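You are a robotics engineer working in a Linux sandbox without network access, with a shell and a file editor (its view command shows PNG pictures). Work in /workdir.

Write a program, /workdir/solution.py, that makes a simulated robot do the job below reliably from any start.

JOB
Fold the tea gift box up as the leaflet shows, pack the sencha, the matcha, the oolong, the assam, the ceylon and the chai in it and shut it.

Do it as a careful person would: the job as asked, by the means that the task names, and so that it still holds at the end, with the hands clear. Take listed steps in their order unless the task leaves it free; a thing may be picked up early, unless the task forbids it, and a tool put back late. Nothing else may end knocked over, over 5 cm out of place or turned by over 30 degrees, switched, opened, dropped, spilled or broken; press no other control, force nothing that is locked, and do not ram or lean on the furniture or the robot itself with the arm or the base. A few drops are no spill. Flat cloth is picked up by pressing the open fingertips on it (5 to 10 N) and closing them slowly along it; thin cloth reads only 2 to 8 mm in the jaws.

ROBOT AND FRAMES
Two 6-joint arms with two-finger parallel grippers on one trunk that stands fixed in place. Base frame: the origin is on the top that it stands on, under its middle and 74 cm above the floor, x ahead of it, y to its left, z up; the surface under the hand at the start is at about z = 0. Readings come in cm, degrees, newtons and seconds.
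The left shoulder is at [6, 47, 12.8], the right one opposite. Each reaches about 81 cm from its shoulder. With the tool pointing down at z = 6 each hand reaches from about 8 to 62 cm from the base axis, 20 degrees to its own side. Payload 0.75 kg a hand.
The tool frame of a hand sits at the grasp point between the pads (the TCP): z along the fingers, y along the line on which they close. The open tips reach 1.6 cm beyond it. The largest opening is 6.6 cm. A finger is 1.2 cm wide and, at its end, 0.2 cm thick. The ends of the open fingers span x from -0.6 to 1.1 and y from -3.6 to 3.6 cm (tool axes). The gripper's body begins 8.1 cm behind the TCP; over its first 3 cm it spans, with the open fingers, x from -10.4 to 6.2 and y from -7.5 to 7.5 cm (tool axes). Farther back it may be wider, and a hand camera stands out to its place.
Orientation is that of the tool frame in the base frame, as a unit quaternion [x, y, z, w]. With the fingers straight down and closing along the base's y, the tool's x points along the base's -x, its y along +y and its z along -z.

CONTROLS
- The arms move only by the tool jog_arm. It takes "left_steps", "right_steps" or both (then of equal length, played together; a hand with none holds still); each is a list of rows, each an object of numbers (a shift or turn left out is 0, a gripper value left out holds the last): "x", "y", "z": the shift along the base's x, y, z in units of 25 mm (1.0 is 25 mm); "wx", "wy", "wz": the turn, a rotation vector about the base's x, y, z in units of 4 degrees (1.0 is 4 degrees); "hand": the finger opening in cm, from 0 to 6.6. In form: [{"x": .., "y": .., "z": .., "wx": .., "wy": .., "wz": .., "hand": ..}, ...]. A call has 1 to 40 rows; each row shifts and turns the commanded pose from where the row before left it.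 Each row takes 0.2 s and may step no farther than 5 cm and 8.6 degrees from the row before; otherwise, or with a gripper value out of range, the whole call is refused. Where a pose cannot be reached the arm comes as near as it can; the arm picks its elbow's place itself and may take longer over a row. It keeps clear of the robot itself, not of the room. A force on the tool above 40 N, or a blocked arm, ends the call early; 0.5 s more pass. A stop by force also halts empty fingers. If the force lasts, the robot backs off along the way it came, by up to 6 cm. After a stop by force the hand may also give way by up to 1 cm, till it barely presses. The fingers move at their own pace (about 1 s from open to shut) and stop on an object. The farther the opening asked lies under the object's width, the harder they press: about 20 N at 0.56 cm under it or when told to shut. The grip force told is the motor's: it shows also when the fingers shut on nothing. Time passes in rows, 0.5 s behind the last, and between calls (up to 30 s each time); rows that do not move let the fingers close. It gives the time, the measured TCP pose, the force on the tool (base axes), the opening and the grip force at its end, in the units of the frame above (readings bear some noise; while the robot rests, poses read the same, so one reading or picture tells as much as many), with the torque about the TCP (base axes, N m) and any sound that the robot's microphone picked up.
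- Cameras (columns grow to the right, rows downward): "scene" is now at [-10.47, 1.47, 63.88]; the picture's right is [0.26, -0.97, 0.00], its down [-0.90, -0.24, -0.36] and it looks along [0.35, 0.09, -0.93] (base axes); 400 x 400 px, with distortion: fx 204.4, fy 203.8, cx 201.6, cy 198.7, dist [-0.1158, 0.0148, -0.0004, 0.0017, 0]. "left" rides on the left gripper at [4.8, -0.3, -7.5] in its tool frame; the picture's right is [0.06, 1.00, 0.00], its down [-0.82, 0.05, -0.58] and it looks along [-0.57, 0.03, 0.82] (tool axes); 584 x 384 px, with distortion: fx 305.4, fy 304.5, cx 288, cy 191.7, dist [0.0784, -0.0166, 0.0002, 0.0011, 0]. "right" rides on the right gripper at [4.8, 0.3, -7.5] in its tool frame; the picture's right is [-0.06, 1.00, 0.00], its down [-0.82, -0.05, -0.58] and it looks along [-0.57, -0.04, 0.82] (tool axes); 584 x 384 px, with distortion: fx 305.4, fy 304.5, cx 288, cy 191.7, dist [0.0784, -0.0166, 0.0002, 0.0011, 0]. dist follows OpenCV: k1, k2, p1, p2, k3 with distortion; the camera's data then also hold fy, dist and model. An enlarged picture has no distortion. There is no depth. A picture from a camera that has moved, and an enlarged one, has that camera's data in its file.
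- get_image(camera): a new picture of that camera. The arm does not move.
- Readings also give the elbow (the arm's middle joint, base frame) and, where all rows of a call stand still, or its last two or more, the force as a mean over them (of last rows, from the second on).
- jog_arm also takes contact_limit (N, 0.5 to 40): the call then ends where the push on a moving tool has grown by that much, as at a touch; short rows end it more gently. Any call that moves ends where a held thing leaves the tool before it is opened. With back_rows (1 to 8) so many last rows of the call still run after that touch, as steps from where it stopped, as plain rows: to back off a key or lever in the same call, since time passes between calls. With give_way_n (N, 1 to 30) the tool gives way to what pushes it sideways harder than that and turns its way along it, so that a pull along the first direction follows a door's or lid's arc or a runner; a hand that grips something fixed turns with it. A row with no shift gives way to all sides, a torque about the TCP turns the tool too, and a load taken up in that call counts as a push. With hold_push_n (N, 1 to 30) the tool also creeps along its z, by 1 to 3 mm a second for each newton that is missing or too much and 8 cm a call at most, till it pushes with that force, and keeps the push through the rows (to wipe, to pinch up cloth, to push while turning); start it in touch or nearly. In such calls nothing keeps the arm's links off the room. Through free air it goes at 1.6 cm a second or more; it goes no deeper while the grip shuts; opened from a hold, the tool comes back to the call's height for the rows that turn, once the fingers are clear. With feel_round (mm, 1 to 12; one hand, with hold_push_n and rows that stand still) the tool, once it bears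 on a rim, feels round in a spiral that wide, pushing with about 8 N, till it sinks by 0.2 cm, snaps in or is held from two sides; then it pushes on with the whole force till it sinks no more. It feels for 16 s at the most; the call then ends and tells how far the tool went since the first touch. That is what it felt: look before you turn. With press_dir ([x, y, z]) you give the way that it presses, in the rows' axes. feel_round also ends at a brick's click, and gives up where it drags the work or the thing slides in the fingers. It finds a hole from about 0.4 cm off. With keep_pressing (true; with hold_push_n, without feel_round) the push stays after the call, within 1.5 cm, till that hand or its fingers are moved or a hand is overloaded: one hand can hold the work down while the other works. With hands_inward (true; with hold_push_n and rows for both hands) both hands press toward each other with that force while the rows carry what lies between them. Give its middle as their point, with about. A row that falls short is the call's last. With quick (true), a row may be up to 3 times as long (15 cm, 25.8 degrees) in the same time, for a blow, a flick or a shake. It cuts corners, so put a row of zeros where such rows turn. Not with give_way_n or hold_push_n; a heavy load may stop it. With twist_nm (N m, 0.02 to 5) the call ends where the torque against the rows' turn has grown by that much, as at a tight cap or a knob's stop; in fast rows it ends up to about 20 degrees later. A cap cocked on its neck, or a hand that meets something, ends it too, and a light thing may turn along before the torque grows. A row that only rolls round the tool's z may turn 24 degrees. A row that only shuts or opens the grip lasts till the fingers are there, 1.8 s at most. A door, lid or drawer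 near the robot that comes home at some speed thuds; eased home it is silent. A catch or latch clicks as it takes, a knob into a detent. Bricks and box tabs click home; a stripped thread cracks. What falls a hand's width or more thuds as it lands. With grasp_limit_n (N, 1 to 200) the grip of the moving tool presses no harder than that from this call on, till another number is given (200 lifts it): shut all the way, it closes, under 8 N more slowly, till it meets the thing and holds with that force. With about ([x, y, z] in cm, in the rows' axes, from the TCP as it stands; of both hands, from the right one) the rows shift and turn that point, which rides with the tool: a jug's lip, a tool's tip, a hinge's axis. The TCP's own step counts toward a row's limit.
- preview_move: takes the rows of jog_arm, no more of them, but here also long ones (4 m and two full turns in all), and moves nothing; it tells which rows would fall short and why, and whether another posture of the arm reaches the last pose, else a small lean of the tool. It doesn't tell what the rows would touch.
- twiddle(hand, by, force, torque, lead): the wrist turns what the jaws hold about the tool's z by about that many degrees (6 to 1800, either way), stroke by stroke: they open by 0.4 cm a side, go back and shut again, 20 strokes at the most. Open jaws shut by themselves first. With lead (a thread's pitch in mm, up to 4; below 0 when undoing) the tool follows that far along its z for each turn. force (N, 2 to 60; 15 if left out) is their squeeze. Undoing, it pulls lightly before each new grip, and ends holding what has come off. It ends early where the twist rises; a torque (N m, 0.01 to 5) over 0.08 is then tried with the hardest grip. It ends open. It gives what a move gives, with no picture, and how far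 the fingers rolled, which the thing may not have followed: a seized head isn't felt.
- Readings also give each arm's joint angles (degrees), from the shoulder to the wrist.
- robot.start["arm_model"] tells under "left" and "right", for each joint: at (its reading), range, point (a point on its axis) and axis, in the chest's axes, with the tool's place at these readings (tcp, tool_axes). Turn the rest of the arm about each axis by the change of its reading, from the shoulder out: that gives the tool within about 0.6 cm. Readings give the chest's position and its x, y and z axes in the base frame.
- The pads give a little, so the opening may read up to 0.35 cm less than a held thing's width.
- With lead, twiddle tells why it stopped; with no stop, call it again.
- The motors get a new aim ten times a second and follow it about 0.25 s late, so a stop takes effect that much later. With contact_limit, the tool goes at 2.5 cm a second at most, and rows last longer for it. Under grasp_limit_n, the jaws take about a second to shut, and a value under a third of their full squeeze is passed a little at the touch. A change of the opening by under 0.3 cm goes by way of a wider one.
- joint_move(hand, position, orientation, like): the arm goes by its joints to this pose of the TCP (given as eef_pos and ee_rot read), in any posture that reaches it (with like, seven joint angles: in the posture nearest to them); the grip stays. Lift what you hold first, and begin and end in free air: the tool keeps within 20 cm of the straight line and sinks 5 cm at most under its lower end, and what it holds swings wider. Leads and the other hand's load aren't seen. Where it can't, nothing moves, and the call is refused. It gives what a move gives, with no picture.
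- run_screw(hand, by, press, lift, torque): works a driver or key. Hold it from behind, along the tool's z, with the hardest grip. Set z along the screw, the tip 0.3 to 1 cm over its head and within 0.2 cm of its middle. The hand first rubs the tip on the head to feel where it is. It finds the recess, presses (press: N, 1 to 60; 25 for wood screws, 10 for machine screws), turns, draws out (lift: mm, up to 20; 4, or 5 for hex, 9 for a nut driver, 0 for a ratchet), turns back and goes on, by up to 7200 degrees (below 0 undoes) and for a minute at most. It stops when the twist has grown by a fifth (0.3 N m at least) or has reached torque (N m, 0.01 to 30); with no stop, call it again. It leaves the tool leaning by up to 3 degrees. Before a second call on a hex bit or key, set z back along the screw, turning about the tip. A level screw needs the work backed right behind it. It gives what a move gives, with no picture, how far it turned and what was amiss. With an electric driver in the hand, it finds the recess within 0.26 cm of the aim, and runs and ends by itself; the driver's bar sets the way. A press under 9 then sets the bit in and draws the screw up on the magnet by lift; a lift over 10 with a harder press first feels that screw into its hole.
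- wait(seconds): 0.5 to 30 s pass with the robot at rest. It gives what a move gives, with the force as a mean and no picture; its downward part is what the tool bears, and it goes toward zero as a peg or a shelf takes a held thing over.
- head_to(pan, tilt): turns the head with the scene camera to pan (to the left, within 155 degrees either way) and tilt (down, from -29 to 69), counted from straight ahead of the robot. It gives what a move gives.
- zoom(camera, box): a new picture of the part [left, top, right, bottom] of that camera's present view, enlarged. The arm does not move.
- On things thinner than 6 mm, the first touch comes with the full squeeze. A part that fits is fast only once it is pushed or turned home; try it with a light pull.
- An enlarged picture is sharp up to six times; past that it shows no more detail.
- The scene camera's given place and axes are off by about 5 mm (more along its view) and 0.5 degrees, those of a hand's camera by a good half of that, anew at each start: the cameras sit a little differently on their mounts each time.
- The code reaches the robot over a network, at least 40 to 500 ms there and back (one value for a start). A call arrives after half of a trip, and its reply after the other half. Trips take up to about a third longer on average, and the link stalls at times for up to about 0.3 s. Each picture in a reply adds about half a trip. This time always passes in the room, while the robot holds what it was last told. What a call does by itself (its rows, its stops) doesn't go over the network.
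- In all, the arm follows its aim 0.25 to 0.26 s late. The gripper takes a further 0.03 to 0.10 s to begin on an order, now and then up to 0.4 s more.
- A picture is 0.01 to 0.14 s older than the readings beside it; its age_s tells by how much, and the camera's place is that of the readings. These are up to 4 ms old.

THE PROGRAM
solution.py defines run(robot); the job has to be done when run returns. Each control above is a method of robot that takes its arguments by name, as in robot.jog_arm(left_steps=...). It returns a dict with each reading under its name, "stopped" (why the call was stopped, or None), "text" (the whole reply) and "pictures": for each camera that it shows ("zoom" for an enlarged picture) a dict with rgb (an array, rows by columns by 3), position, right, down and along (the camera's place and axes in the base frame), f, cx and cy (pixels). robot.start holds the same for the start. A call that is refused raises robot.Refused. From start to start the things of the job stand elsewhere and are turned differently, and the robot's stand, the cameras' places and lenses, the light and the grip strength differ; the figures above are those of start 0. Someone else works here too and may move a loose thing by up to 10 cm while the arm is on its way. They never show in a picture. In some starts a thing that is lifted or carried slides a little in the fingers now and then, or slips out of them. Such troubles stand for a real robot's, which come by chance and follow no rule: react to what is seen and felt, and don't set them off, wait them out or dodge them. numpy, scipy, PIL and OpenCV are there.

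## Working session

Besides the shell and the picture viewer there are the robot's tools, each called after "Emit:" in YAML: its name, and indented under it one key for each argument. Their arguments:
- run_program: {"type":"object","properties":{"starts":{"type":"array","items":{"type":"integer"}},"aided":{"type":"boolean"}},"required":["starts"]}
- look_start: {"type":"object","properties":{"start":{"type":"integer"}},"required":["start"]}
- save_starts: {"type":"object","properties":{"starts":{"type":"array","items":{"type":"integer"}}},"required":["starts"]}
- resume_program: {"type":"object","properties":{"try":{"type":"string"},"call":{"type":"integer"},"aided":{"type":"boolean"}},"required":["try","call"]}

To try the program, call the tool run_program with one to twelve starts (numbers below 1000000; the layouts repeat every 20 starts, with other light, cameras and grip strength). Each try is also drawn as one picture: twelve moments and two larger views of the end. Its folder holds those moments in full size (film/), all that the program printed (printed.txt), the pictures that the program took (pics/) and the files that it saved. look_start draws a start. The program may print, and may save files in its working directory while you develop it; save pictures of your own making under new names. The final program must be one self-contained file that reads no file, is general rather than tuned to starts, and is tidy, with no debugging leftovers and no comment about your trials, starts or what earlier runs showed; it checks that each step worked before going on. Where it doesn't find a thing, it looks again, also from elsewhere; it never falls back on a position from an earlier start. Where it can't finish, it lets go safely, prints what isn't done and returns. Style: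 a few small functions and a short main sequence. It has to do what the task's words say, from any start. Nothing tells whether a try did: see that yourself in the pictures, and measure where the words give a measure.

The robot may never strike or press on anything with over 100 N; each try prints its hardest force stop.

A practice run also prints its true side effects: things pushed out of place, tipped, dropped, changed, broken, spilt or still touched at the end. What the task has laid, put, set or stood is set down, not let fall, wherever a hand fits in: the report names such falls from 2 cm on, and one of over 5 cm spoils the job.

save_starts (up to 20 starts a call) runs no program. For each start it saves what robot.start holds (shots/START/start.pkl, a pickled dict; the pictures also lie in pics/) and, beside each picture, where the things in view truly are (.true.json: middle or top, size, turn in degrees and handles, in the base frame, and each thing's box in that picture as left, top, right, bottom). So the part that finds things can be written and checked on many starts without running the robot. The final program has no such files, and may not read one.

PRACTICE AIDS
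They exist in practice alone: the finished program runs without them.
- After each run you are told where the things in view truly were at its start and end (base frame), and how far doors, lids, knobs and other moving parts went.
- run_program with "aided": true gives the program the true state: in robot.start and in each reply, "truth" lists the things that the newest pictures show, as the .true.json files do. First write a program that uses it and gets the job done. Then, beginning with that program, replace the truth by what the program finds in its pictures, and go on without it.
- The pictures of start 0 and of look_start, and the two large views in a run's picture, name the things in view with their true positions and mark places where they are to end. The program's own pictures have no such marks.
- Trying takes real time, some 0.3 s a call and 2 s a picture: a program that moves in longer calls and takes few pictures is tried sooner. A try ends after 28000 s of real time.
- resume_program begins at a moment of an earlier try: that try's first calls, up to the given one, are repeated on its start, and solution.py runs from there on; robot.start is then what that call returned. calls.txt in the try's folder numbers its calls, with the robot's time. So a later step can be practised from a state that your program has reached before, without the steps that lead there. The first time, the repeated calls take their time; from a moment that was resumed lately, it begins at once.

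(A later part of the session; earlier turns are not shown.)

```bash
cd /workdir; cat base.py vis.py
```

```text
import re
from collections import namedtuple
from contextlib import suppress

import cv2
import numpy as np
from scipy.linalg import block_diag
from scipy.ndimage import gaussian_filter1d, map_coordinates, maximum_filter1d
from scipy.optimize import least_squares, linear_sum_assignment
from scipy.spatial.transform import Rotation

SIDE = {"left": 1, "right": -1}
UP = np.array([0.0, 0.0, 1.0])

# ---------------------------------------------------------------- geometry


def unit(v):
    return np.asarray(v, float) / np.linalg.norm(v)


def turn(axis, degrees):
    return cv2.Rodrigues(unit(axis) * np.radians(degrees))[0]


def pose(position, axes=np.eye(3)):
    frame = np.eye(4)
    frame[:3, :3], frame[:3, 3] = axes, position
    return frame


def turn_about(point, axis, degrees):
    axes = turn(axis, degrees)
    return pose(point - axes @ point, axes)


def carry(frame, points):
    return np.asarray(points, float) @ frame[:3, :3].T + frame[:3, 3]


def nudge(six, pivot):
    """A shift (cm) and a turn (rotation vector, degrees) about the pivot."""
    axes = cv2.Rodrigues(np.radians(six[3:]))[0]
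    return pose(six[:3] + pivot - axes @ pivot, axes)


def between(start, end):
    """The shift and turn that take one pose to another."""
    return np.r_[end[:3, 3] - start[:3, 3], Rotation.from_matrix(end[:3, :3] @ start[:3, :3].T).as_rotvec(degrees=True)]


# ---------------------------------------------------------------- the box

CARD = 0.3


def mirrored(half):
    """The whole outline of a panel from its left half."""
    return half + [(x, -y) for x, y in half[::-1]]


def box_panels():
    """name: (parent, point on the crease, its axis, outline in the flat blank).

    Box axes: x toward the lid, y to the left. The outline's closing edge is the crease."""
    fore, aft = (0, 1, 0), (0, -1, 0)
    panels = {
        "floor": (None, (0, 0), fore, mirrored([(-6.65, 8.15), (6.65, 8.15)])),
        "front": ("floor", (-6.65, 0), fore, mirrored([(-6.65, 8.15), (-11.15, 8.15)])),
        "rim": ("front", (-11.15, 0), fore, mirrored([(-11.15, 7.75), (-11.8, 7.75)])),
        "inner": ("rim", (-11.8, 0), fore, mirrored(
            [(-11.8, 7.75), (-15.95, 7.45), (-15.95, 6.15), (-16.25, 5.95), (-16.25, 2.8), (-15.95, 2.6)])),
        "back": ("floor", (6.65, 0), aft, mirrored([(6.65, 8.07), (11.15, 8.07)])),
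        "lid": ("back", (11.15, 0), aft, mirrored([(11.15, 7.7), (23.4, 7.7)])),
        "flap": ("lid", (23.4, 0), aft, mirrored([(23.4, 7.1), (27.0, 6.0)])),
    }
    pairs = {
        "side": ("floor", (0, 8.15), None, [(-6.3, 8.15), (-6.3, 12.5), (6.3, 12.5), (6.3, 8.15)]),
        "front ear": ("side", (-6.3, 0), fore,
                      [(-6.3, 8.35), (-12.05, 8.35), (-12.05, 11.3), (-10.1, 12.35), (-6.3, 12.35)]),
        "back ear": ("side", (6.3, 0), aft, [(6.3, 8.35), (11.45, 8.35), (11.45, 11.35), (9.6, 12.35), (6.3, 12.35)]),
        "wing": ("lid", (0, 7.7), None, [(11.65, 7.7), (11.9, 8.45), (12.4, 9.2), (13.3, 10.0), (14.45, 10.7),
                                         (15.75, 11.3), (21.25, 11.3), (22.6, 7.7)]),
    }
    for hand, s in SIDE.items():
        for name, (parent, (x, y), axis, outline) in pairs.items():
            parent = f"{hand} side" if parent == "side" else parent
            panels[f"{hand} {name}"] = (parent, (x, s * y), axis or (s, 0, 0), [(u, s * v) for u, v in outline])
    return panels


PANELS = box_panels()
NAMES = list(PANELS)
SLOTS = [[(-6.13, s * 2.6), (-6.13, s * 6.2), (-5.68, s * 6.2), (-5.68, s * 2.6)] for s in (1, -1)]


def panel_frames(state):
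    """Where each panel is: 4x4 maps from the flat blank to the table."""
    frames = {}
    for name, (parent, point, axis, _) in PANELS.items():
        if parent is None:
            frames[name] = pose([state["x"], state["y"], 0], turn(UP, state["yaw"]))
        else:
            frames[name] = frames[parent] @ turn_about([*point, CARD / 2], axis, state[name])
    return frames


def inside(outline, xy):
    """Which of the points lie in the polygon."""
    a = np.array(outline, float)
    b = np.roll(a, -1, 0)
    x, y = np.transpose(xy)[:2, :, None]
    cross = a[:, 0] + (y - a[:, 1]) * (b[:, 0] - a[:, 0]) / (b[:, 1] - a[:, 1] + 1e-12)
    return (((a[:, 1] > y) != (b[:, 1] > y)) & (x < cross)).sum(1) % 2 == 1


def on_card(xy):
    """Which of the points lie on the flat blank."""
    return np.any([inside(PANELS[n][3], xy) for n in NAMES], 0) & ~np.any([inside(slot, xy) for slot in SLOTS], 0)


def cut_edges(gap=0.35):
    """Points along the cut edges of the blank: their panel, place and outward direction."""
    found = []
    rings = [(name, PANELS[name][3]) for name in NAMES] + [("floor", slot) for slot in SLOTS]
    for name, ring in rings:
        for a, b in zip(np.array(ring), np.roll(ring, -1, 0)):
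            count = max(1, int(np.linalg.norm(b - a) / gap))
            found += [(NAMES.index(name), a + (b - a) * (k + 0.5) / count, s * unit([b[1] - a[1], a[0] - b[0]]))
                      for k in range(count) for s in (1, -1)]
    panel, point, out = map(np.array, zip(*found))
    keep = on_card(point - 0.05 * out) & ~on_card(point + 0.05 * out)
    return panel[keep], point[keep], out[keep]


EDGE_PANEL, EDGE_POINT, EDGE_OUT = cut_edges()

# ---------------------------------------------------------------- seeing


class View:
    """A picture with its camera; `place` maps the camera's axes to the table."""

    def __init__(self, picture, shift=np.eye(4)):
        self.rgb = picture["rgb"]
        axes = Rotation.from_matrix(np.column_stack([picture[k] for k in ("right", "down", "along")])).as_matrix()
        self.place = shift @ pose(picture["position"], axes)
        self.lens = np.array([[picture["f"], 0, picture["cx"]], [0, picture.get("fy", picture["f"]), picture["cy"]],
                              [0, 0, 1]], float)
        self.dist = np.array(picture.get("dist", np.zeros(5)), float)
        grey = cv2.GaussianBlur(self.rgb.astype(np.float32) @ np.float32([0.2, 0.35, 0.45]), (0, 0), 0.7)
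        self.light = grey / np.percentile(grey, 95)
        red, green, blue = cv2.split(np.log(cv2.GaussianBlur(self.rgb.astype(np.float32), (0, 0), 0.7) + 6))
        self.tones = 0.3 * green + 1.6 * (blue - red)  # mostly the hue, which shadows hardly change
        dark = cv2.morphologyEx((self.light < 0.2).astype(np.uint8), cv2.MORPH_OPEN, np.ones((9, 9), np.uint8))
        self.clear = cv2.erode(1 - dark, np.ones((7, 7), np.uint8), borderValue=0).astype(np.float32)

    def pixels(self, points, place=None):
        p = carry(np.linalg.inv(self.place if place is None else place), points)
        xy = np.clip(p[..., :2] / np.maximum(p[..., 2:], 0.1), -1.6, 1.6)
        x, y, r2 = xy[..., 0], xy[..., 1], (xy ** 2).sum(-1)
        k1, k2, p1, p2, k3 = self.dist
        scale = 1 + r2 * (k1 + r2 * (k2 + r2 * k3))
        bent = np.stack([x * scale + 2 * p1 * x * y + p2 * (r2 + 2 * x * x),
                         y * scale + p1 * (r2 + 2 * y * y) + 2 * p2 * x * y], -1)
        return bent * np.diag(self.lens)[:2] + self.lens[:2, 2]

    def on_plane(self, pixels, height):
        xy = cv2.undistortPoints(np.array(pixels, float).reshape(-1, 1, 2), self.lens, self.dist)[:, 0]
        rays = np.column_stack([xy, np.ones(len(xy))]) @ self.place[:3, :3].T
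        return self.place[:3, 3] + rays * (height - self.place[2, 3]) / rays[:, 2:]


def sample(image, pixels):
    return map_coordinates(image, [pixels[..., 1], pixels[..., 0]], order=1, cval=0.0)


def visible_edges(state, eye):
    """The cut edges that the box doesn't hide from the eye: their numbers, and which face shows."""
    frames = panel_frames(state)
    stack = np.array([frames[n] for n in NAMES])
    eyes = np.array([carry(np.linalg.inv(f), eye) for f in stack])
    level = np.where(eyes[EDGE_PANEL, 2] > CARD / 2, CARD, 0.0)
    flat = np.column_stack([EDGE_POINT, level])
    points = np.einsum("nij,nj->ni", stack[EDGE_PANEL, :3, :3], flat) + stack[EDGE_PANEL, :3, 3]
    seen = np.abs(eyes[EDGE_PANEL, 2] - level) > 0.08 * np.linalg.norm(points - eye, axis=1)
    seen &= (EDGE_PANEL != NAMES.index("flap")) | (EDGE_POINT[:, 0] < 25.5) | (points[:, 2] > 2)  # under the leaflet
    for k, name in enumerate(NAMES):
        local = carry(np.linalg.inv(stack[k]), points)
        for face in (0, CARD):
            share = (face - local[:, 2]) / (eyes[k, 2] - local[:, 2] + 1e-9)
            hit = local + share[:, None] * (eyes[k] - local)
            seen &= ~((share > 0.004) & (share < 1) & (EDGE_PANEL != k) & inside(PANELS[name][3], hit))
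    return np.flatnonzero(seen), level[seen]


def edge_pixels(view, state, place, which, level):
    """Where these edge points show in the view, and the outward direction there."""
    frames = panel_frames(state)
    stack = np.array([frames[n] for n in NAMES])[EDGE_PANEL[which]]
    along = EDGE_OUT[which] @ [[0, 1], [-1, 0]]
    flat = np.stack([np.column_stack([EDGE_POINT[which] + 0.1 * d, level]) for d in (0, along, EDGE_OUT[which])])
    at, on, out = view.pixels(np.einsum("nij,knj->kni", stack[:, :3, :3], flat) + stack[:, :3, 3], place)
    normal = (on - at) @ [[0, 1], [-1, 0]]
    normal /= np.linalg.norm(normal, axis=1, keepdims=True) + 1e-9
    return at, normal * np.sign(((out - at) * normal).sum(1, keepdims=True))


def edge_strength(view, at, normal, reach):
    """How sharply the picture turns darker outward, pixel by pixel along each normal."""
    steps = np.arange(-reach - 1, reach + 2)
    path = at[:, None] + steps[None, :, None] * normal[:, None]
    light, clear = sample(view.light, path), sample(view.clear, path)
    drop = (light[:, :-2] - light[:, 2:]) / (light[:, :-2] + light[:, 2:] + 0.25)
    return drop * (clear[:, 1:-1] > 0.99), clear[:, reach + 1] > 0.99


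def fit_box(view, state, loose, spread=None, pivot=None):
    """Lays the box's cut edges on the picture.

    `loose` tells how far each named value of the state may be off, `spread` (6x6) how far the camera may be
    shifted and turned (cm, degrees) about `pivot`. Gives the state, the camera's correction, the share of the
    edges that were found, and the values' covariance."""
    keys = list(loose)
    pivot = view.place[:3, 3] if pivot is None else pivot
    root = block_diag(np.linalg.cholesky(np.eye(6) * 1e-8 if spread is None else spread), *loose.values())

    def unpack(z):
        v = root @ z
        return {**state, **{k: state[k] + d for k, d in zip(keys, v[6:])}}, nudge(v[:6], pivot)

    def linearised(z):
        now, shift = unpack(z)
        edges = visible_edges(now, (shift @ view.place)[:3, 3])
        at, normal = edge_pixels(view, now, shift @ view.place, *edges)
        half = np.array(view.light.shape[::-1]) / 2
        near = (np.abs(at - half) < half + 60).all(1)
        slopes = []
        for step in np.eye(len(z)) * 0.01:
            now, shift = unpack(z + step)
            slopes.append(((edge_pixels(view, now, shift @ view.place, *edges)[0] - at) * normal).sum(1) / 0.01)
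        return at[near], normal[near], np.array(slopes).T[near]

    def search(z, scale):
        at, normal, slopes = linearised(z)
        reach = int(np.clip(2.5 * scale * np.percentile(np.linalg.norm(slopes, axis=1), 80), 4, 60))
        drop = np.clip(edge_strength(view, at, normal, reach)[0], 0, 0.12)
        drop = gaussian_filter1d(maximum_filter1d(drop, 1 + 2 * (reach // 12), axis=1), 0.7 + reach / 20, axis=1)
        tries = np.random.default_rng(0).normal(size=(4000, len(z))) * scale
        offsets = np.clip(np.rint(tries @ slopes.T).astype(int), -reach, reach) + reach
        score = drop[np.arange(len(at)), offsets].sum(1) - 0.05 * ((z + tries) ** 2).sum(1)
        return z + tries[np.argsort(-score)[:4]]

    def polish(z):
        for reach in (12, 8, 5, 3, 3):
            at, normal, slopes = linearised(z)
            drop, clear = edge_strength(view, at, normal, reach)
            steps = np.arange(-reach, reach + 1)
            best = np.clip((np.minimum(drop, 0.1 + 0.2 * drop) * (1 - 0.4 * np.abs(steps) / reach)).argmax(1), 1, 2 * reach - 1)
            a, b, c = (drop[np.arange(len(at)), best + k] for k in (-1, 0, 1))
            off = steps[best] + np.clip((a - c) / (2 * (a - 2 * b + c) - 1e-9), -1, 1)
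            move = np.zeros(len(z))
            for _ in range(6):
                weight = (b > 0.025) / (1 + ((off - slopes @ move) / max(0.8, reach / 4)) ** 2) ** 2 / 4
                info = slopes.T @ (slopes * weight[:, None]) + np.eye(len(z))
                move = np.linalg.solve(info, slopes.T @ (weight * off) - z)
            z = z + move
        found = (b > 0.025) & (np.abs(off - slopes @ move) < 1.2)
        return found.sum() - 0.3 * (clear & ~found).sum() - z @ z / 2, z, found.sum(), clear.sum(), info

    zero = np.zeros(len(root))
    starts = [zero] + [search(z, 0.3)[0] for z in search(zero, 1.0)]
    _, z, found, shown, info = max(map(polish, starts), key=lambda result: result[0])
    return (*unpack(z), (int(found), int(shown)), root @ np.linalg.inv(info) @ root.T)
```

```bash
cd /workdir; cat see.py find.py tins.py
```

```text
# ---------------------------------------------------------------- seeing how the box is folded

CUT_TONE = -0.53  # a cut through the card is darker and browner than the table
FACE_TONES = (-0.25, 0, 0.2, 0.6, 1), (-0.28, -0.06, 0.1, 0.3, 0.4)  # a face's tone by how far it turns to the light
LIGHT = (0.25, 0, 1)
STEPS = {"x": 0.12, "y": 0.12, "yaw": 0.5, "back": 1, "lid": 1}


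def card_faces():
    """The faces of the panels as slabs of card: their panel, outward direction, whether they are cuts, and corners."""
    for k, name in enumerate(NAMES):
        ring = np.array(PANELS[name][3])
        for z in (0, CARD):
            yield k, UP * np.sign(z - CARD / 2), False, [(x, y, z) for x, y in ring]
        for slot in SLOTS if name == "floor" else ():
            yield k, UP, True, [(x, y, CARD) for x, y in slot]
        for a, b in zip(ring, np.roll(ring, -1, 0)):
            for out in unit([b[1] - a[1], a[0] - b[0]]) * [[1], [-1]]:
                if not on_card([(a + b) / 2 + 0.05 * out]):
                    yield k, (*out, 0), True, [(*a, 0), (*b, 0), (*b, CARD), (*a, CARD)]


*FACES, FACE_CORNERS = zip(*card_faces())
FACE_PANEL, FACE_OUT, FACE_CUT = map(np.array, FACES)
FACE_START = np.cumsum([0, *map(len, FACE_CORNERS)])
CORNERS, CORNER_PANEL = np.vstack(FACE_CORNERS), np.repeat(FACE_PANEL, np.diff(FACE_START))


def far_to_near(frames, corners, eye):
    """An order in which the panels can be drawn over each other."""
    levels = np.einsum("pk,pck->pc", frames[:, :3, 2], np.vstack([corners, eye]) - frames[:, None, :3, 3]) - CARD / 2
    levels, first = levels[:, :-1] * np.sign(levels[:, -1:]), np.searchsorted(CORNER_PANEL, range(len(NAMES)))
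    may_cover = (np.maximum.reduceat(levels, first, 1) < 0.33) | (np.minimum.reduceat(levels, first, 1) > -0.33).T
    waits_for = (may_cover & ~may_cover.T).astype(int)
    for _ in NAMES:
        panel = waits_for.sum(1).argmin()
        waits_for[:, panel], waits_for[panel, panel] = 0, 99
        yield panel


def sketch(view, state):
    """The tones in which the box would show in the view."""
    frames, eye = np.array(list(panel_frames(state).values())), view.place[:3, 3]
    corners = np.einsum("nij,nj->ni", frames[CORNER_PANEL, :3, :3], CORNERS) + frames[CORNER_PANEL, :3, 3]
    out = np.einsum("nij,nj->ni", frames[FACE_PANEL, :3, :3], FACE_OUT)
    shown = ((eye - corners[FACE_START[:-1]]) * out).sum(1) > 0
    tones = 128 + 100 * np.where(FACE_CUT, CUT_TONE, np.interp(out @ LIGHT, *FACE_TONES))
    pixels = np.rint(32 * view.pixels(corners) + 8).astype(np.int32)  # in sixteenths, of an image of twice the size
    image = np.full(np.multiply(view.light.shape, 2), 128, np.uint8)
    for panel in far_to_near(frames, corners, eye):
        for k in np.flatnonzero(shown & (FACE_PANEL == panel)):
            cv2.fillPoly(image, [pixels[FACE_START[k]:FACE_START[k + 1]]], tones[k], shift=4)
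    return cv2.resize(image, view.light.shape[::-1], interpolation=cv2.INTER_AREA).astype(np.float32) / 100


def edges_of(tones, blur):
    """An image's slopes along its columns and rows; no edge counts for more than one."""
    tones = cv2.GaussianBlur(tones, (0, 0), blur)
    dx, dy = (cv2.Sobel(tones, -1, k, 1 - k, ksize=1) for k in (1, 0))
    return np.array([dx, dy]) / np.sqrt(dx * dx + dy * dy + 0.012)


def place_box(view, state, reach):
    """The state with the box slid (by up to `reach` cm) and turned to where its edges meet the picture's."""
    middle = np.array([state["x"], state["y"], 2])
    margin = int(np.linalg.norm(view.pixels(middle + (0, reach, 0)) - view.pixels(middle)) / 2)
    seen = [np.pad(e, margin) for e in edges_of(cv2.pyrDown(view.tones), 0.8) * cv2.pyrDown(view.clear)]
    found = []
    for yaw in state["yaw"] + np.arange(-3 * reach, 3 * reach, 1.5):
        drawn = edges_of(cv2.pyrDown(sketch(view, {**state, "yaw": yaw})), 0.95)
        _, match, _, at = cv2.minMaxLoc(sum(cv2.matchTemplate(s, d, cv2.TM_CCORR) for s, d in zip(seen, drawn)))
        found.append((match, *view.on_plane(view.pixels(middle) + 2 * np.subtract(at, margin), 2)[0, :2], yaw))
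    return {**state, **dict(zip(("x", "y", "yaw"), max(found)[1:]))}


def fit_folds(view, expected, panels):
    """Draws the box with these panels at all angles. Gives the best drawing's merit, the share of its edges
    that the picture has too, and its state."""
    seen = edges_of(view.tones, 0.7)

    def rated(state):
        drawn = edges_of(sketch(view, state), 1.0) * view.clear
        met, shown = np.vdot(drawn, seen), np.vdot(drawn, drawn) + 1
        surprise = sum(np.log1p(((state[name] - expected[name]) / 7) ** 2) for name in panels)
        return met - 0.4 * shown - 10 * surprise, met / shown, state

    def scan(best, key, values):
        return max([best] + [rated({**best[2], key: value}) for value in values], key=lambda rating: rating[0])

    def refine(best, keys, size):
        for key in keys:
            best = scan(best, key, best[2][key] + size * STEPS.get(key, 2) * np.array([-3, -2, -1, 1, 2, 3]))
        return best

    best = refine(rated(expected), ("x", "y", "yaw"), 1)
    for name in sorted(panels, key=NAMES.index):
        best = scan(best, name, np.arange(-30 if "ear" in name else 0, 112, STEPS.get(name, 2)))
    for size in (1, 0.6, 0.3):
        best = refine(best, ("x", "y", "yaw", *panels), size)
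    return best


def find_blank(view):
    """Roughly where the flat blank lies: its outline is slid and turned over a plan of the table."""
    cell, span = 0.5, 60
    grid = np.stack(np.meshgrid(np.arange(-30, 80, cell), np.arange(-60, 60, cell), [CARD], indexing="ij"), -1)[:, :, 0]
    plan = sample(np.clip(view.light, 0.4, 1.1), view.pixels(grid)).astype(np.float32)
    rises = np.gradient(cv2.GaussianBlur(plan, (0, 0), 1.2))
    best = []
    for yaw in range(-45, 46, 3):
        axes = turn(UP, yaw)[:2, :2]
        rows, columns = (np.rint(EDGE_POINT @ axes.T / cell).astype(int) + span).T
        score = 0
        for rise, out in zip(rises, (EDGE_OUT @ axes.T).T):
            outline = np.zeros((2 * span + 1, 2 * span + 1), np.float32)
            np.add.at(outline, (rows, columns), -out)
            score = score + cv2.filter2D(np.clip(rise, -0.04, 0.04), -1, outline, borderType=cv2.BORDER_CONSTANT)
        best.append((score.max(), yaw, *grid[np.unravel_index(score.argmax(), score.shape)][:2]))
    _, yaw, x, y = max(best)
    return {"x": x, "y": y, "yaw": yaw}



# ---------------------------------------------------------------- seeing the tins

TIN_WIDTH, TIN_HEIGHT = 3.8, 1.9
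LID_TINTS = {"sencha": (-0.6, -0.4), "matcha": (-0.06, 0.1), "oolong": (1.1, -0.25),
             "assam": (0.32, -0.3), "ceylon": (-0.45, 0.6), "chai": (0.4, 0.55)}  # log red/green and blue/green


def find_discs(view, middle, reach, height=TIN_HEIGHT):
    """Level discs of a tin's size at that height, the roundest first: roundness (to 1), foot, tint against the table."""
    cell = 0.12
    steps = np.arange(-reach, reach, cell)
    grid = np.stack(np.meshgrid(middle[0] + steps, middle[1] + steps, [height], indexing="ij"), -1)[:, :, 0]
    plan = cv2.remap(view.rgb, view.pixels(grid).astype(np.float32), None, cv2.INTER_LINEAR, borderMode=cv2.BORDER_REPLICATE)
    plan = np.log(cv2.GaussianBlur(plan.astype(np.float32), (0, 0), 0.7) + 4)
    rises = np.gradient(plan, axis=0) + 1j * np.gradient(plan, axis=1)
    edges = (rises ** 2).sum(-1) / ((np.abs(rises) ** 2).sum(-1) + 0.006)  # doubled angles: either way round
    steps = np.arange(-20, 21) * cell
    around = steps[:, None] + 1j * steps
    arcs = []
    for angle in np.arange(8) * np.pi / 4:
        ring = np.exp(-0.5 * ((np.abs(around) - 1.8) / 0.13) ** 2) * (np.abs(np.angle(around / np.exp(1j * angle))) < np.pi / 8)
        ring = ring / ring.sum() * np.exp(2j * np.angle(around))
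        arcs.append(sum(cv2.filter2D(part(edges), -1, part(ring), borderType=cv2.BORDER_CONSTANT) for part in (np.real, np.imag)))
    score = np.sort(arcs, 0)[1:6].mean(0)
    tints = plan[..., ::2] - plan[..., 1:2]
    table = np.median(tints[plan[..., 1] > np.median(plan[..., 1])], 0)
    lid = np.argwhere(np.abs(around) < 1.45) - 20
    discs = []
    for peak in np.argwhere((score == cv2.dilate(score, np.ones((25, 25)))) & (score > 0.2)):
        cells = tuple(np.clip(peak + lid, 0, len(plan) - 1).T)
        unlettered = plan[cells].sum(1) <= np.median(plan[cells].sum(1))
        discs.append((score[tuple(peak)], grid[tuple(peak)] - TIN_HEIGHT * UP, tints[cells][unlettered].mean(0) - table))
    return sorted(discs, key=lambda disc: -disc[0])


def name_tins(discs):
    """The feet of those tins that are among the discs, by their names."""
    misfit = np.array([[0.5 * np.linalg.norm(tint - lid) - roundness for roundness, _, tint in discs] + [-0.3] * len(LID_TINTS)
                       for lid in LID_TINTS.values()])
    return {name: discs[k][1] for name, k in zip(LID_TINTS, linear_sum_assignment(misfit)[1]) if k < len(discs)}
```

```bash
cd /workdir; cat arm.py dbg.py e2.py
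```

```text
# ---------------------------------------------------------------- the arms

JOINTS = [0, 1, 3, 4, 5, 6]  # the third of the seven readings is no joint
LAG = np.array([0.2, 0.55, 0.55, 0.4, 0.45, 0.25])  # degrees that friction keeps each joint behind its aim
STIFFNESS = np.array([1.2, 4.5, 4.5, 2.0, 3.0, 1.0])  # N m per degree
PLAY = np.diag([0.08, 0.08, 0.08, 0.4, 0.4, 0.3]) ** 2  # how far the hand strays from its calibration
TIP = np.array([0.39, 0.0, 1.56])  # the middle of the shut fingers' end, in the tool frame
OPEN = 6.6
MAST_BERTH = 12.0  # how far a passing hand keeps from the trunk

# A stretch of a hand's way: the tool's true pose at its end, its push there (N), cm a row, the jaws' opening.
Leg = namedtuple("Leg", "pose push step width", defaults=(np.zeros(3), 4.0, None))


class Failure(Exception):
    """A step of the job can't be done."""


def as_row(step):
    return dict(zip(("x", "y", "z", "wx", "wy", "wz"), (step / [2.5, 2.5, 2.5, 4, 4, 4]).tolist()))


def finger_edges(width):
    """Points on the fingers' outlines as the hand camera sees them, the edges' directions and the finger's side."""
    lines = [((0.88, 0, 1.55), (-0.1, 0, 1.57)), ((-0.1, 0, 1.57), (-1.6, 0.41, -2.5)),
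             ((1.49, 1.51, -1.5), (0.88, 0.2, 1.55))]
    rows = [(((1 - t) * a + t * b + (0, width / 2, 0)) * (1, s, 1), (b - a) * (1, s, 1), s)
            for s in (1, -1) for a, b in np.array(lines) for t in np.linspace(0.15, 0.85, 10)]
    return map(np.array, zip(*rows))


def camera_mount(view, tool, width):
    """The hand camera's place in the tool frame, found from where the fingers show."""
    mount = np.linalg.inv(tool) @ view.place
    points, along, side = finger_edges(width)
    shift = np.zeros(3)
    for reach in (25, 10, 4):
        at, on, *moved = (view.pixels(points + d, pose(shift) @ mount) for d in (0, 0.01 * along, *(-0.01 * np.eye(3))))
        normal = (on - at) @ [[0, 1], [-1, 0]] * side[:, None]
        normal /= np.linalg.norm(normal, axis=1, keepdims=True)
        steps = np.arange(-reach, reach + 1)
        light = sample(view.light, at[:, None] + steps[None, :, None] * normal[:, None])
        rise = np.maximum(np.diff(light), 0) * (light[:, :-1] < 0.5)
        peak = rise * (np.abs(np.arange(2 * reach) - rise.argmax(1)[:, None]) <= 2)
        off = peak @ (steps[:-1] + 0.5) / (peak.sum(1) + 1e-9)
        slopes = np.stack([((m - at) * normal).sum(1) / 0.01 for m in moved], 1)
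        good = peak.sum(1) > 0.1
        shift += least_squares(lambda d: np.r_[(slopes @ d - off)[good], (shift + d) / 0.3], np.zeros(3), loss="cauchy").x
    return pose(shift) @ mount


class Arm:
    """One arm: where its hand truly is, and which aims take it along a way."""

    def __init__(self, hand, start):
        self.hand, self.side = hand, SIDE[hand]
        model = start["arm_model"][hand]
        self.zero, self.range, self.axes, self.points = (
            np.array(model[k], float)[JOINTS] for k in ("at", "range", "axis", "point"))
        self.points += start["chest position"]
        self.range[2, 0] = 15  # the elbow is never quite stretched
        self.home = pose(np.add(model["tcp"], start["chest position"]),
                         Rotation.from_matrix(np.transpose(model["tool_axes"])).as_matrix())
        self.bias = np.zeros(9)  # of the six joints and of the arm's foot
        self.bias_spread = np.diag([1.2, 1.2, 1.2, 2.5, 2, 2.5, 0.9, 0.9, 0.3]) ** 2
        self.stray = np.zeros(6)
        self.sag = np.array([0, -0.5, -0.45, 0, -0.15, 0])  # degrees that its weight takes each joint off its aim
        self.read(start)
        self.restart()
        self.mount = camera_mount(View(start["pictures"][hand]), self.reading, self.width)

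    def chain(self, joints):
        """The tool's pose at these joint angles, and how each joint shifts and turns it (per degree)."""
        frame, axes, points = np.eye(4), [], []
        for axis, point, angle in zip(self.axes, self.points, joints - self.zero):
            axes.append(frame[:3, :3] @ axis)
            points.append(carry(frame, point))
            frame = frame @ turn_about(point, axis, angle)
        tool = frame @ self.home
        return tool, np.hstack([np.radians(np.cross(axes, tool[:3, 3] - points)), axes]).T

    def solve(self, target, joints):
        """The joint angles near the given ones that put the tool at the target."""
        weight = np.array([1, 1, 1, 0.3, 0.3, 0.3])
        for _ in range(40):
            tool, slopes = self.chain(joints)
            miss, slopes = between(tool, target) * weight, slopes * weight[:, None]
            if np.abs(miss).max() < 0.004:
                break
            step = np.linalg.solve(slopes.T @ slopes + 2e-4 * np.eye(6), slopes.T @ miss)
            joints = np.clip(joints + step / max(1, np.abs(step).max() / 15), *self.range.T)
        return joints

    def true_pose(self, joints):
        tool = pose(self.bias[6:]) @ self.chain(joints + self.bias[:6])[0]
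        return nudge(self.stray, tool[:3, 3]) @ tool

    def joints_for(self, target, joints):
        target = pose(-self.bias[6:]) @ nudge(-self.stray, target[:3, 3]) @ target
        return self.solve(target, joints + self.bias[:6]) - self.bias[:6]

    def read(self, reply):
        self.reading = pose(reply[self.hand + "_eef_pos"], Rotation.from_quat(reply[self.hand + "_ee_rot"]).as_matrix())
        self.joints = self.solve(self.reading, np.array(reply[self.hand + "_joint angles"])[JOINTS])
        self.tool = self.true_pose(self.joints)
        self.width = reply[self.hand + "_width"]
        self.force = np.array(reply[self.hand + "_wrist_force"])

    def row(self, leg):
        """The row that takes the tool to the end of a short leg, in spite of friction."""
        wish = self.joints_for(leg.pose, self.wish)
        lean = np.degrees(self.chain(wish)[1][:3].T @ leg.push) / 100 / STIFFNESS
        self.drag = np.clip(self.drag + (wish + lean - self.wish - self.lean) / 0.12, -1, 1)
        self.wish, self.lean, self.goal, self.push = wish, lean, leg.pose, leg.push
        step = between(self.aim, self.chain(wish + lean + LAG * self.drag + self.sag)[0])
        step /= max(1, np.linalg.norm(step[:3]) / 4.9, np.linalg.norm(step[3:]) / 8.5)
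        self.aim = nudge(step, self.aim[:3, 3]) @ self.aim
        return as_row(step) if leg.width is None else as_row(step) | {"hand": float(leg.width)}

    def divide(self, way):
        """The way in legs of one row each."""
        legs = [Leg(self.goal, self.push)]
        for leg in way:
            start, push = legs[-1][:2]
            span = between(start, leg.pose)
            count = max(np.linalg.norm(span[:3]) / leg.step, np.linalg.norm(span[3:]) / 7,
                        np.linalg.norm(leg.push - push) / 7, 0.01)
            legs += [leg._replace(pose=nudge(span * t, start[:3, 3]) @ start, push=push + t * (leg.push - push))
                     for t in np.linspace(0, 1, int(np.ceil(count)) + 1)[1:]]
        return legs[1:]

    def restart(self):
        """Goes on from where the arm stands."""
        self.aim, self.goal, self.wish = self.reading, self.tool, self.joints
        self.push, self.lean, self.drag = np.zeros(3), np.zeros(6), np.zeros(6)

    def learn_sag(self):
        """After a move through free air: aims off by what the joints fell short."""
        self.sag = np.clip(self.sag + 0.5 * np.clip(self.wish - self.joints, -0.6, 0.6), -1.5, 1.5)

    def tip(self, offset=0.0):
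        return carry(self.tool, TIP + (0, offset, 0))


def hand_pose(tip, pointing, closing, offset=0.0):
    """The tool's pose with the fingers' end (or a point `offset` beside it) at `tip`."""
    z = unit(pointing)
    y = unit(closing - z * np.dot(closing, z))
    axes = np.column_stack([np.cross(y, z), y, z])
    return pose(tip - axes @ (TIP + (0, offset, 0)), axes)


class Station:
    """The robot with its two arms, and what is known of the box."""

    def __init__(self, robot):
        self.robot = robot
        self.arms = {hand: Arm(hand, robot.start) for hand in SIDE}
        self.overview = View(robot.start["pictures"]["scene"])
        self.scene_shift = np.eye(4)
        self.clicks = 0
        self.box = {name: 0.0 for name in NAMES[1:]}

    def take(self, reply):
        self.clicks += str(reply.get("heard")).count("click")
        for arm in self.arms.values():
            arm.read(reply)
        return reply

    def frame(self, panel="floor", **angles):
        """Where a panel is, or where it would be with these creases folded so."""
        return panel_frames({**self.box, **angles})[panel]

    def spot(self, hand, x, y, z):
        """A point given in the box's axes, with y counted toward the hand's own side."""
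        return carry(self.frame(), (x, SIDE[hand] * y, z))

    def finger(self, hand, tip, tilt, swing, twist=None, offset=0.0):
        """The hand's pose with its fingers' end at `tip`.

        It leans by `tilt` toward its own side, turned by `swing` toward the lid. The jaws' line is turned
        by `twist` in the same way; `offset` picks a point on it, outward from the middle."""
        s = SIDE[hand]
        lean, jaws = (turn(UP, self.box["yaw"] - s * a)[:, 1] for a in (swing, swing if twist is None else twist))
        pointing = -UP * np.cos(np.radians(tilt)) - s * lean * np.sin(np.radians(tilt))
        return hand_pose(tip, pointing, jaws, s * offset)

    def over(self, hand, target, height=7.0, width=None):
        """A way up, across at that height and down to the target."""
        def raised(at):
            return pose(UP * max(0.0, height + 3.3 * abs(at[2, 1]) - carry(at, TIP)[2])) @ at

        if np.abs(between(self.arms[hand].goal, target)).max() < 1:
            return [Leg(target, width=width)]
        start, end = raised(self.arms[hand].goal), raised(target)
        half_way = nudge(between(start, end) / 2, start[:3, 3]) @ start
        if start[:3, 0] @ end[:3, 0] < -0.6:  # the wrist turns the way round that it can
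            half_way = self.finger(hand, carry(half_way, TIP), 0, 0, 90)
        half_way[0, 3] = max(half_way[0, 3], np.sqrt(max(0, MAST_BERTH ** 2 - half_way[1, 3] ** 2)))
        return [Leg(start), Leg(half_way), Leg(end, width=width), Leg(target, step=3)]

    def move(self, ways, free=False, laden=False):
        """Takes hands along their ways, side by side. With `free` they end in free air."""
        todo = {hand: self.arms[hand].divide(way) for hand, way in ways.items() if way}
        while todo:
            done = min(40, max(map(len, todo.values())))
            reply = self.take(self.robot.jog_arm(**{
                hand + "_steps": [*map(self.arms[hand].row, legs[:done]), *[{"x": 0}] * (done - len(legs))]
                for hand, legs in todo.items()}))
            if reply["stopped"] or "out of reach" in reply["text"]:
                holds = {hand: [Leg(arm.goal, arm.push)] for hand, arm in self.arms.items() if hand not in todo and arm.push.any()}
                for arm in self.arms.values():
                    arm.restart()
                if laden or "left the tool" not in reply["text"]:
                    raise Failure("a move was stopped")
                done = int(re.search(r"row (\d+)", reply["text"])[1])  # a finger only lost its touch with the card
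                todo = {hand: legs[min(done, len(legs)) - 1:] for hand, legs in todo.items()} | holds
            else:
                todo = {hand: legs[done:] for hand, legs in todo.items() if legs[done:]}
        for hand in ways if free else ():
            self.arms[hand].learn_sag()

    def can_reach(self, hand, targets):
        arm = self.arms[hand]
        aims = [arm.aim] + [arm.chain(arm.joints_for(target, arm.wish) + arm.sag)[0] for target in targets]
        rows = [as_row(between(*pair)) for pair in zip(aims, aims[1:])]
        return "short" not in self.robot.preview_move(**{hand + "_steps": rows})["text"]

    def renew_aim(self, hand):
        """Tells a hand in free air its aim outright; a broken-off call leaves it in doubt."""
        aim = self.arms[hand].aim
        with suppress(self.robot.Refused):
            self.take(self.robot.joint_move(hand=hand, position=aim[:3, 3].tolist(),
                                            orientation=Rotation.from_matrix(aim[:3, :3]).as_quat().tolist(),
                                            like=np.insert(self.arms[hand].joints, 2, 0).tolist()))

    def settle(self, hand, within=0.12):
        """Corrects a hand that stands in free air till it is at its goal."""
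        arm = self.arms[hand]
        for _ in range(2):
            if np.linalg.norm(arm.tool[:3, 3] - arm.goal[:3, 3]) > within:
                self.move({hand: [Leg(arm.goal)]}, free=True)

    def hand_view(self, hand):
        arm = self.arms[hand]
        view = View(self.robot.get_image(camera=hand)["pictures"][hand])
        view.place = arm.tool @ arm.mount
        return view

    def scene_view(self, points):
        """An enlarged picture of the part of the scene that holds these points."""
        pixels = self.overview.pixels(points, self.scene_shift @ self.overview.place)
        middle, half = (pixels.max(0) + pixels.min(0)) / 2, np.ptp(pixels, axis=0).max() / 2 + 6
        box = np.clip(np.r_[middle - half, middle + half], 0, np.tile(self.overview.light.shape[::-1], 2))
        return View(self.robot.zoom(camera="scene", box=box.astype(int).tolist())["pictures"]["zoom"], self.scene_shift)

    def box_view(self):
        frames = panel_frames(self.box)
        return self.scene_view(np.vstack([carry(frames[n], np.pad(PANELS[n][3], ((0, 0), (0, 1)))) for n in NAMES]))

    def look(self, panels=(), moved=0.4):
        """Finds anew where the box lies and how far these panels are folded."""
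        loose = {"x": moved, "y": moved, "yaw": 4 * moved, **{name: 10.0 for name in panels}}
        self.box, _, quality, _ = fit_box(self.box_view(), self.box, loose)
        return quality

    def calibrate(self, hand):
        """Learns from the blank in the hand's picture how the arm truly stands."""
        arm = self.arms[hand]
        arm.stray = np.zeros(6)
        view = self.hand_view(hand)
        view.place = arm.true_pose(arm.joints) @ arm.mount
        tool = arm.true_pose(arm.joints)
        slopes = np.hstack([arm.chain(arm.joints)[1], np.eye(6)[:, :3]])
        spread = slopes @ arm.bias_spread @ slopes.T + PLAY
        _, shift, quality, left = fit_box(view, self.box, {}, spread, tool[:3, 3])
        seen = shift @ tool
        gain = arm.bias_spread @ slopes.T @ np.linalg.inv(spread)
        arm.bias += gain @ between(tool, seen)
        arm.bias_spread -= gain @ (spread - left) @ gain.T
        arm.stray = between(arm.true_pose(arm.joints), seen)
        arm.tool = seen
        arm.goal = arm.true_pose(arm.wish)
        return quality, between(tool, seen), arm.stray
def draw(view,state,shift=np.eye(4),col=(255,0,0),im=None,k=1):
    if im is None: im=cv2.resize((255*(view.rgb/255.)**.7).astype(np.uint8),None,fx=k,fy=k,interpolation=cv2.INTER_CUBIC)
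    place=shift@view.place
    at,n=edge_pixels(view,state,place,*visible_edges(state,place[:3,3]))
    for p in at: cv2.circle(im,tuple(np.rint((p+.5)*k-.5).astype(int)),1 if k>1 else 0,col,-1)
    return im
def true_state(truth,state=None):
    s=dict(state or {n:0. for n in NAMES[1:]})
    M={'front wall':'front','wall top':'rim','inner wall':'inner','back wall':'back','lid flap':'flap','left lid wing':'left wing','right lid wing':'right wing'}
    for t in truth or []:
        if t['name']=='tea gift box': s.update(x=t['centre'][0],y=t['centre'][1],yaw=t['yaw']+90)
        elif 'now' in t: n=t['name'][13:]; s[M.get(n,n)]=t['now']
    return s
import pickle
np.set_printoptions(precision=2,suppress=True,linewidth=200)
def fm(v,n=2): return ','.join(f'{x:.{n}f}' for x in v)
def log(*a):
    with open('log.txt','a') as f: print(*a,file=f)
SHORT={'left side':'LS','right side':'RS','left front ear':'LFE','right front ear':'RFE','left back ear':'LBE','right back ear':'RBE','left wing':'LW','right wing':'RW'}
def brief(s,old=None): return ' '.join(f'{SHORT.get(k,k)}={v:.1f}' if k in('x','y') else f'{SHORT.get(k,k)}={v:.0f}' for k,v in s.items() if abs(v-(old or {}).get(k,0))>(.12 if k in('x','y') else 1.4 if k!='yaw' else .6))
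class Spy:
    """wraps robot: counts calls, keeps truth"""
    def __init__(s,robot): s.robot=robot; s.start=robot.start; s.n=0; s.Refused=robot.Refused; s.true=true_state(robot.start.get('truth')); s.last=robot.start; s.seen={}; s.told={}; s.views=[]; s.things={}
    def __getattr__(s,name):
        def call(**kw):
            s.n+=1; r=getattr(s.robot,name)(**kw)
            if name=='preview_move': return r
            s.last={**s.last,**r}
            s.true=true_state(r.get('truth'),s.true); s.seen={k:v for k,v in true_state(r.get('truth'),{'_':0}).items() if k!='_'}
            s.things.update({t['name']:t for t in r.get('truth') or []})
            extra=[l for l in r['text'].split('\n') if l and not l.startswith(('time_s','left','right','chest','head','stopped','stops so','taken')) and 'times; it has' not in l]
            if 'short' in r['text'] or 'near' in r['text']: log('  TEXT',[l for l in r['text'].split('\n') if 'short' in l or 'near' in l])
            pass
            if r.get('stopped'): log('  STOP',r['stopped'][:150])
            if extra and name not in('zoom',): log('  ',str(extra)[:200])
            return r
        return call
    def news(s):
        t=brief(s.seen,s.told); 
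        for k in s.seen:
            if brief({k:s.seen[k]},s.told): s.told[k]=s.seen[k]
        return t
def trace(st,label='',hands=('left','right')):
    F=np.linalg.inv(st.frame()) if 'x' in st.box else np.eye(4); out=[]
    for h in hands:
        a=st.arms[h]; out.append(f"{h[0]} {fm(carry(F,a.tip()),1)} e {fm(F[:3,:3]@(a.tip()-carry(a.goal,TIP)),1)} F {fm(F[:3,:3]@a.force,0)}"+(f" w{a.width:.1f}" if .05<a.width<6.5 else ''))
    log(f"#{st.robot.n} {st.robot.last.get('time_s',0):.0f}s {label}",' | '.join(out),'|',st.robot.news())
SNAPS={}
def snap(st):
    SNAPS[st.robot.n]=pickle.dumps(({k:v for k,v in st.__dict__.items() if k not in('robot','arms','overview') and not callable(v)},{h:a.__dict__ for h,a in st.arms.items()},st.robot.true,{k:v for k,v in st.overview.__dict__.items() if k in('place','lens','dist')}))
TRUST=True
PEEKS=True
FINE=0
PEEK=None
def fine(n,p=None):
    global FINE,PEEK; FINE=n; PEEK=p
def peek(st,p):
    if isinstance(p,str): return st.hand_view(p)
    st.scene_view(carry(st.frame(),np.array(p[:3])+p[3]*np.array([[1,1,0],[-1,-1,0],[1,-1,0],[-1,1,0]])))
def begin(robot):
    robot=Spy(robot)
    if STATE is None or robot.start['time_s']<5:
        st=Station(robot)
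    else:
        import base64
        d,arms,true,ov=pickle.loads(base64.b64decode(STATE[1])); robot.n=STATE[0]; robot.true=true
        st=Station.__new__(Station); st.clicks=0; st.__dict__.update(d); st.robot=robot; st.arms={}
        st.overview=View.__new__(View); st.overview.__dict__.update(ov,light=np.zeros((400,400)))
        for h,a in arms.items(): st.arms[h]=Arm.__new__(Arm); st.arms[h].__dict__.update(a)
    mv,cal,look,sv,hv=st.move,st.calibrate,st.look,st.scene_view,st.hand_view
    def move(ways,*a,**k):
        if FINE and len(ways)==1 and len(list(ways.values())[0])>1 and 'FAKE' not in globals():
            (h,way),=ways.items(); groups=[]
            for leg in way:
                if groups and leg is groups[-1][-1]: groups[-1].append(leg)
                else: groups.append([leg])
            groups=[sum(groups[i:i+FINE],[]) for i in range(0,len(groups),FINE)]
            for g in groups:
                try: r=mv({h:g},*a,**(k if g is groups[-1] else {x:v for x,v in k.items() if x!='free'}))
                finally:
                    if PEEK: peek(st,PEEK)
                    trace(st,'.',[h]); snap(st)
                if r: break
            return r
        try: return mv(ways,*a,**k)
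        finally: trace(st,'',list(ways)); snap(st)
    def calibrate(h):
        r=cal(h); log(f'#{robot.n} cal {h}',r[0],'shift',fm(r[1],1),'stray',fm(r[2],1)); snap(st); return r
    def truth():
        t=dict(robot.true)
        if hasattr(st,'offset'):
            for k,d in st.offset.items(): t[k]+=d
        return t
    def keep(v,kind):
        if robot.true.get('x') and not hasattr(st,'offset') and not np.allclose(st.scene_shift,np.eye(4)): st.offset={k:st.box[k]-robot.true[k] for k in('x','y','yaw')}
        robot.views.append(dict(n=robot.n,kind=kind,rgb=v.rgb,place=v.place,lens=v.lens,dist=v.dist,box=dict(st.box),true=truth(),seen=list(robot.seen),things=dict(robot.things),tools={h:(a.tool,a.width) for h,a in st.arms.items()})); return v
    def look2(*a,**k):
        before=dict(st.box); r=look(*a,**k); t=truth(); asked=list(a[0]) if a else []
        if 'x' in t and 'FAKE' not in globals():
            robot.views[-1].update(asked=asked,moved=k.get('moved',.4),fit=dict(st.box))
            off={k:st.box[k]-t[k] for k in robot.seen}
            bad=max(abs(off.get('x',0)),abs(off.get('y',0)),abs(off.get('yaw',0))/5.5)>.45
            log(f'#{robot.n} look{" BAD" if bad else ""}',r,robot.news(),'| off',brief({k:v for k,v in off.items() if k in asked+['x','y','yaw']}),'| unseen',brief({k:st.box[k] for k in asked if k not in robot.seen}))
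            if TRUST: st.box.update({k:t[k] for k in robot.seen if bad or k not in('x','y','yaw')})
        else: log(f'#{robot.n} look',r,brief(st.box))
        snap(st); return r
    st.move,st.calibrate,st.look=move,calibrate,look2
    st.scene_view=lambda p:keep(sv(p),'scene'); st.hand_view=lambda h:keep(hv(h),h)
    return st
def logged(f):
    def g(st,*a):
        tag=f.__name__+' '+' '.join(x for x in a if isinstance(x,str)); log(f'== {tag} #{st.robot.n}')
        try: return f(st,*a)
        except Failure as e: log(f'!! {tag}: {e}'); raise
    g.__name__=f.__name__; return g
for _n in 'lift_ear wedge_side straighten_ear fold_side seesaw fold_front_ear sweep_back_ear raise_front roll_front lock_front raise_back fold_flap fold_wing shut_lid pack_tin pick_tin set_tin_down back_off'.split(): globals()[_n]=logged(globals()[_n])
_survey=survey
def survey(st):
    tins=_survey(st)
    if 'FAKE' in globals(): return fake.survey(st)
    T={k:np.array([*(np.array(st.robot.things[k]['centre'][:2])+[st.offset['x'],st.offset['y']]),0]) for k in LID_TINTS if k in st.robot.things} if hasattr(st,'offset') else {}
    bad=[k for k in T if k not in tins or np.linalg.norm(tins[k][:2]-T[k][:2])>1.2]
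    log(f'#{st.robot.n} survey','BAD '+' '.join(bad) if bad else '',' '.join(f"{k[:2]}({fm(carry(np.linalg.inv(st.frame()),v)[:2],1)})" for k,v in (T or tins).items()))
    if TRUST: tins.update({k:T[k] for k in bad})
    return tins
def run(robot):
    st=begin(robot)
    try: main(st); log('DONE')
    except Failure as e: log('FAILURE',e)
    finally: pickle.dump(SNAPS,open('snaps.pkl','wb')); pickle.dump(st.robot.views,open('views.pkl','wb'))
STATE=None
def main(st):
    get_ready(st); fold_sides(st); fold_front(st); fold_back(st); pack_tins(st); shut_box(st)
```

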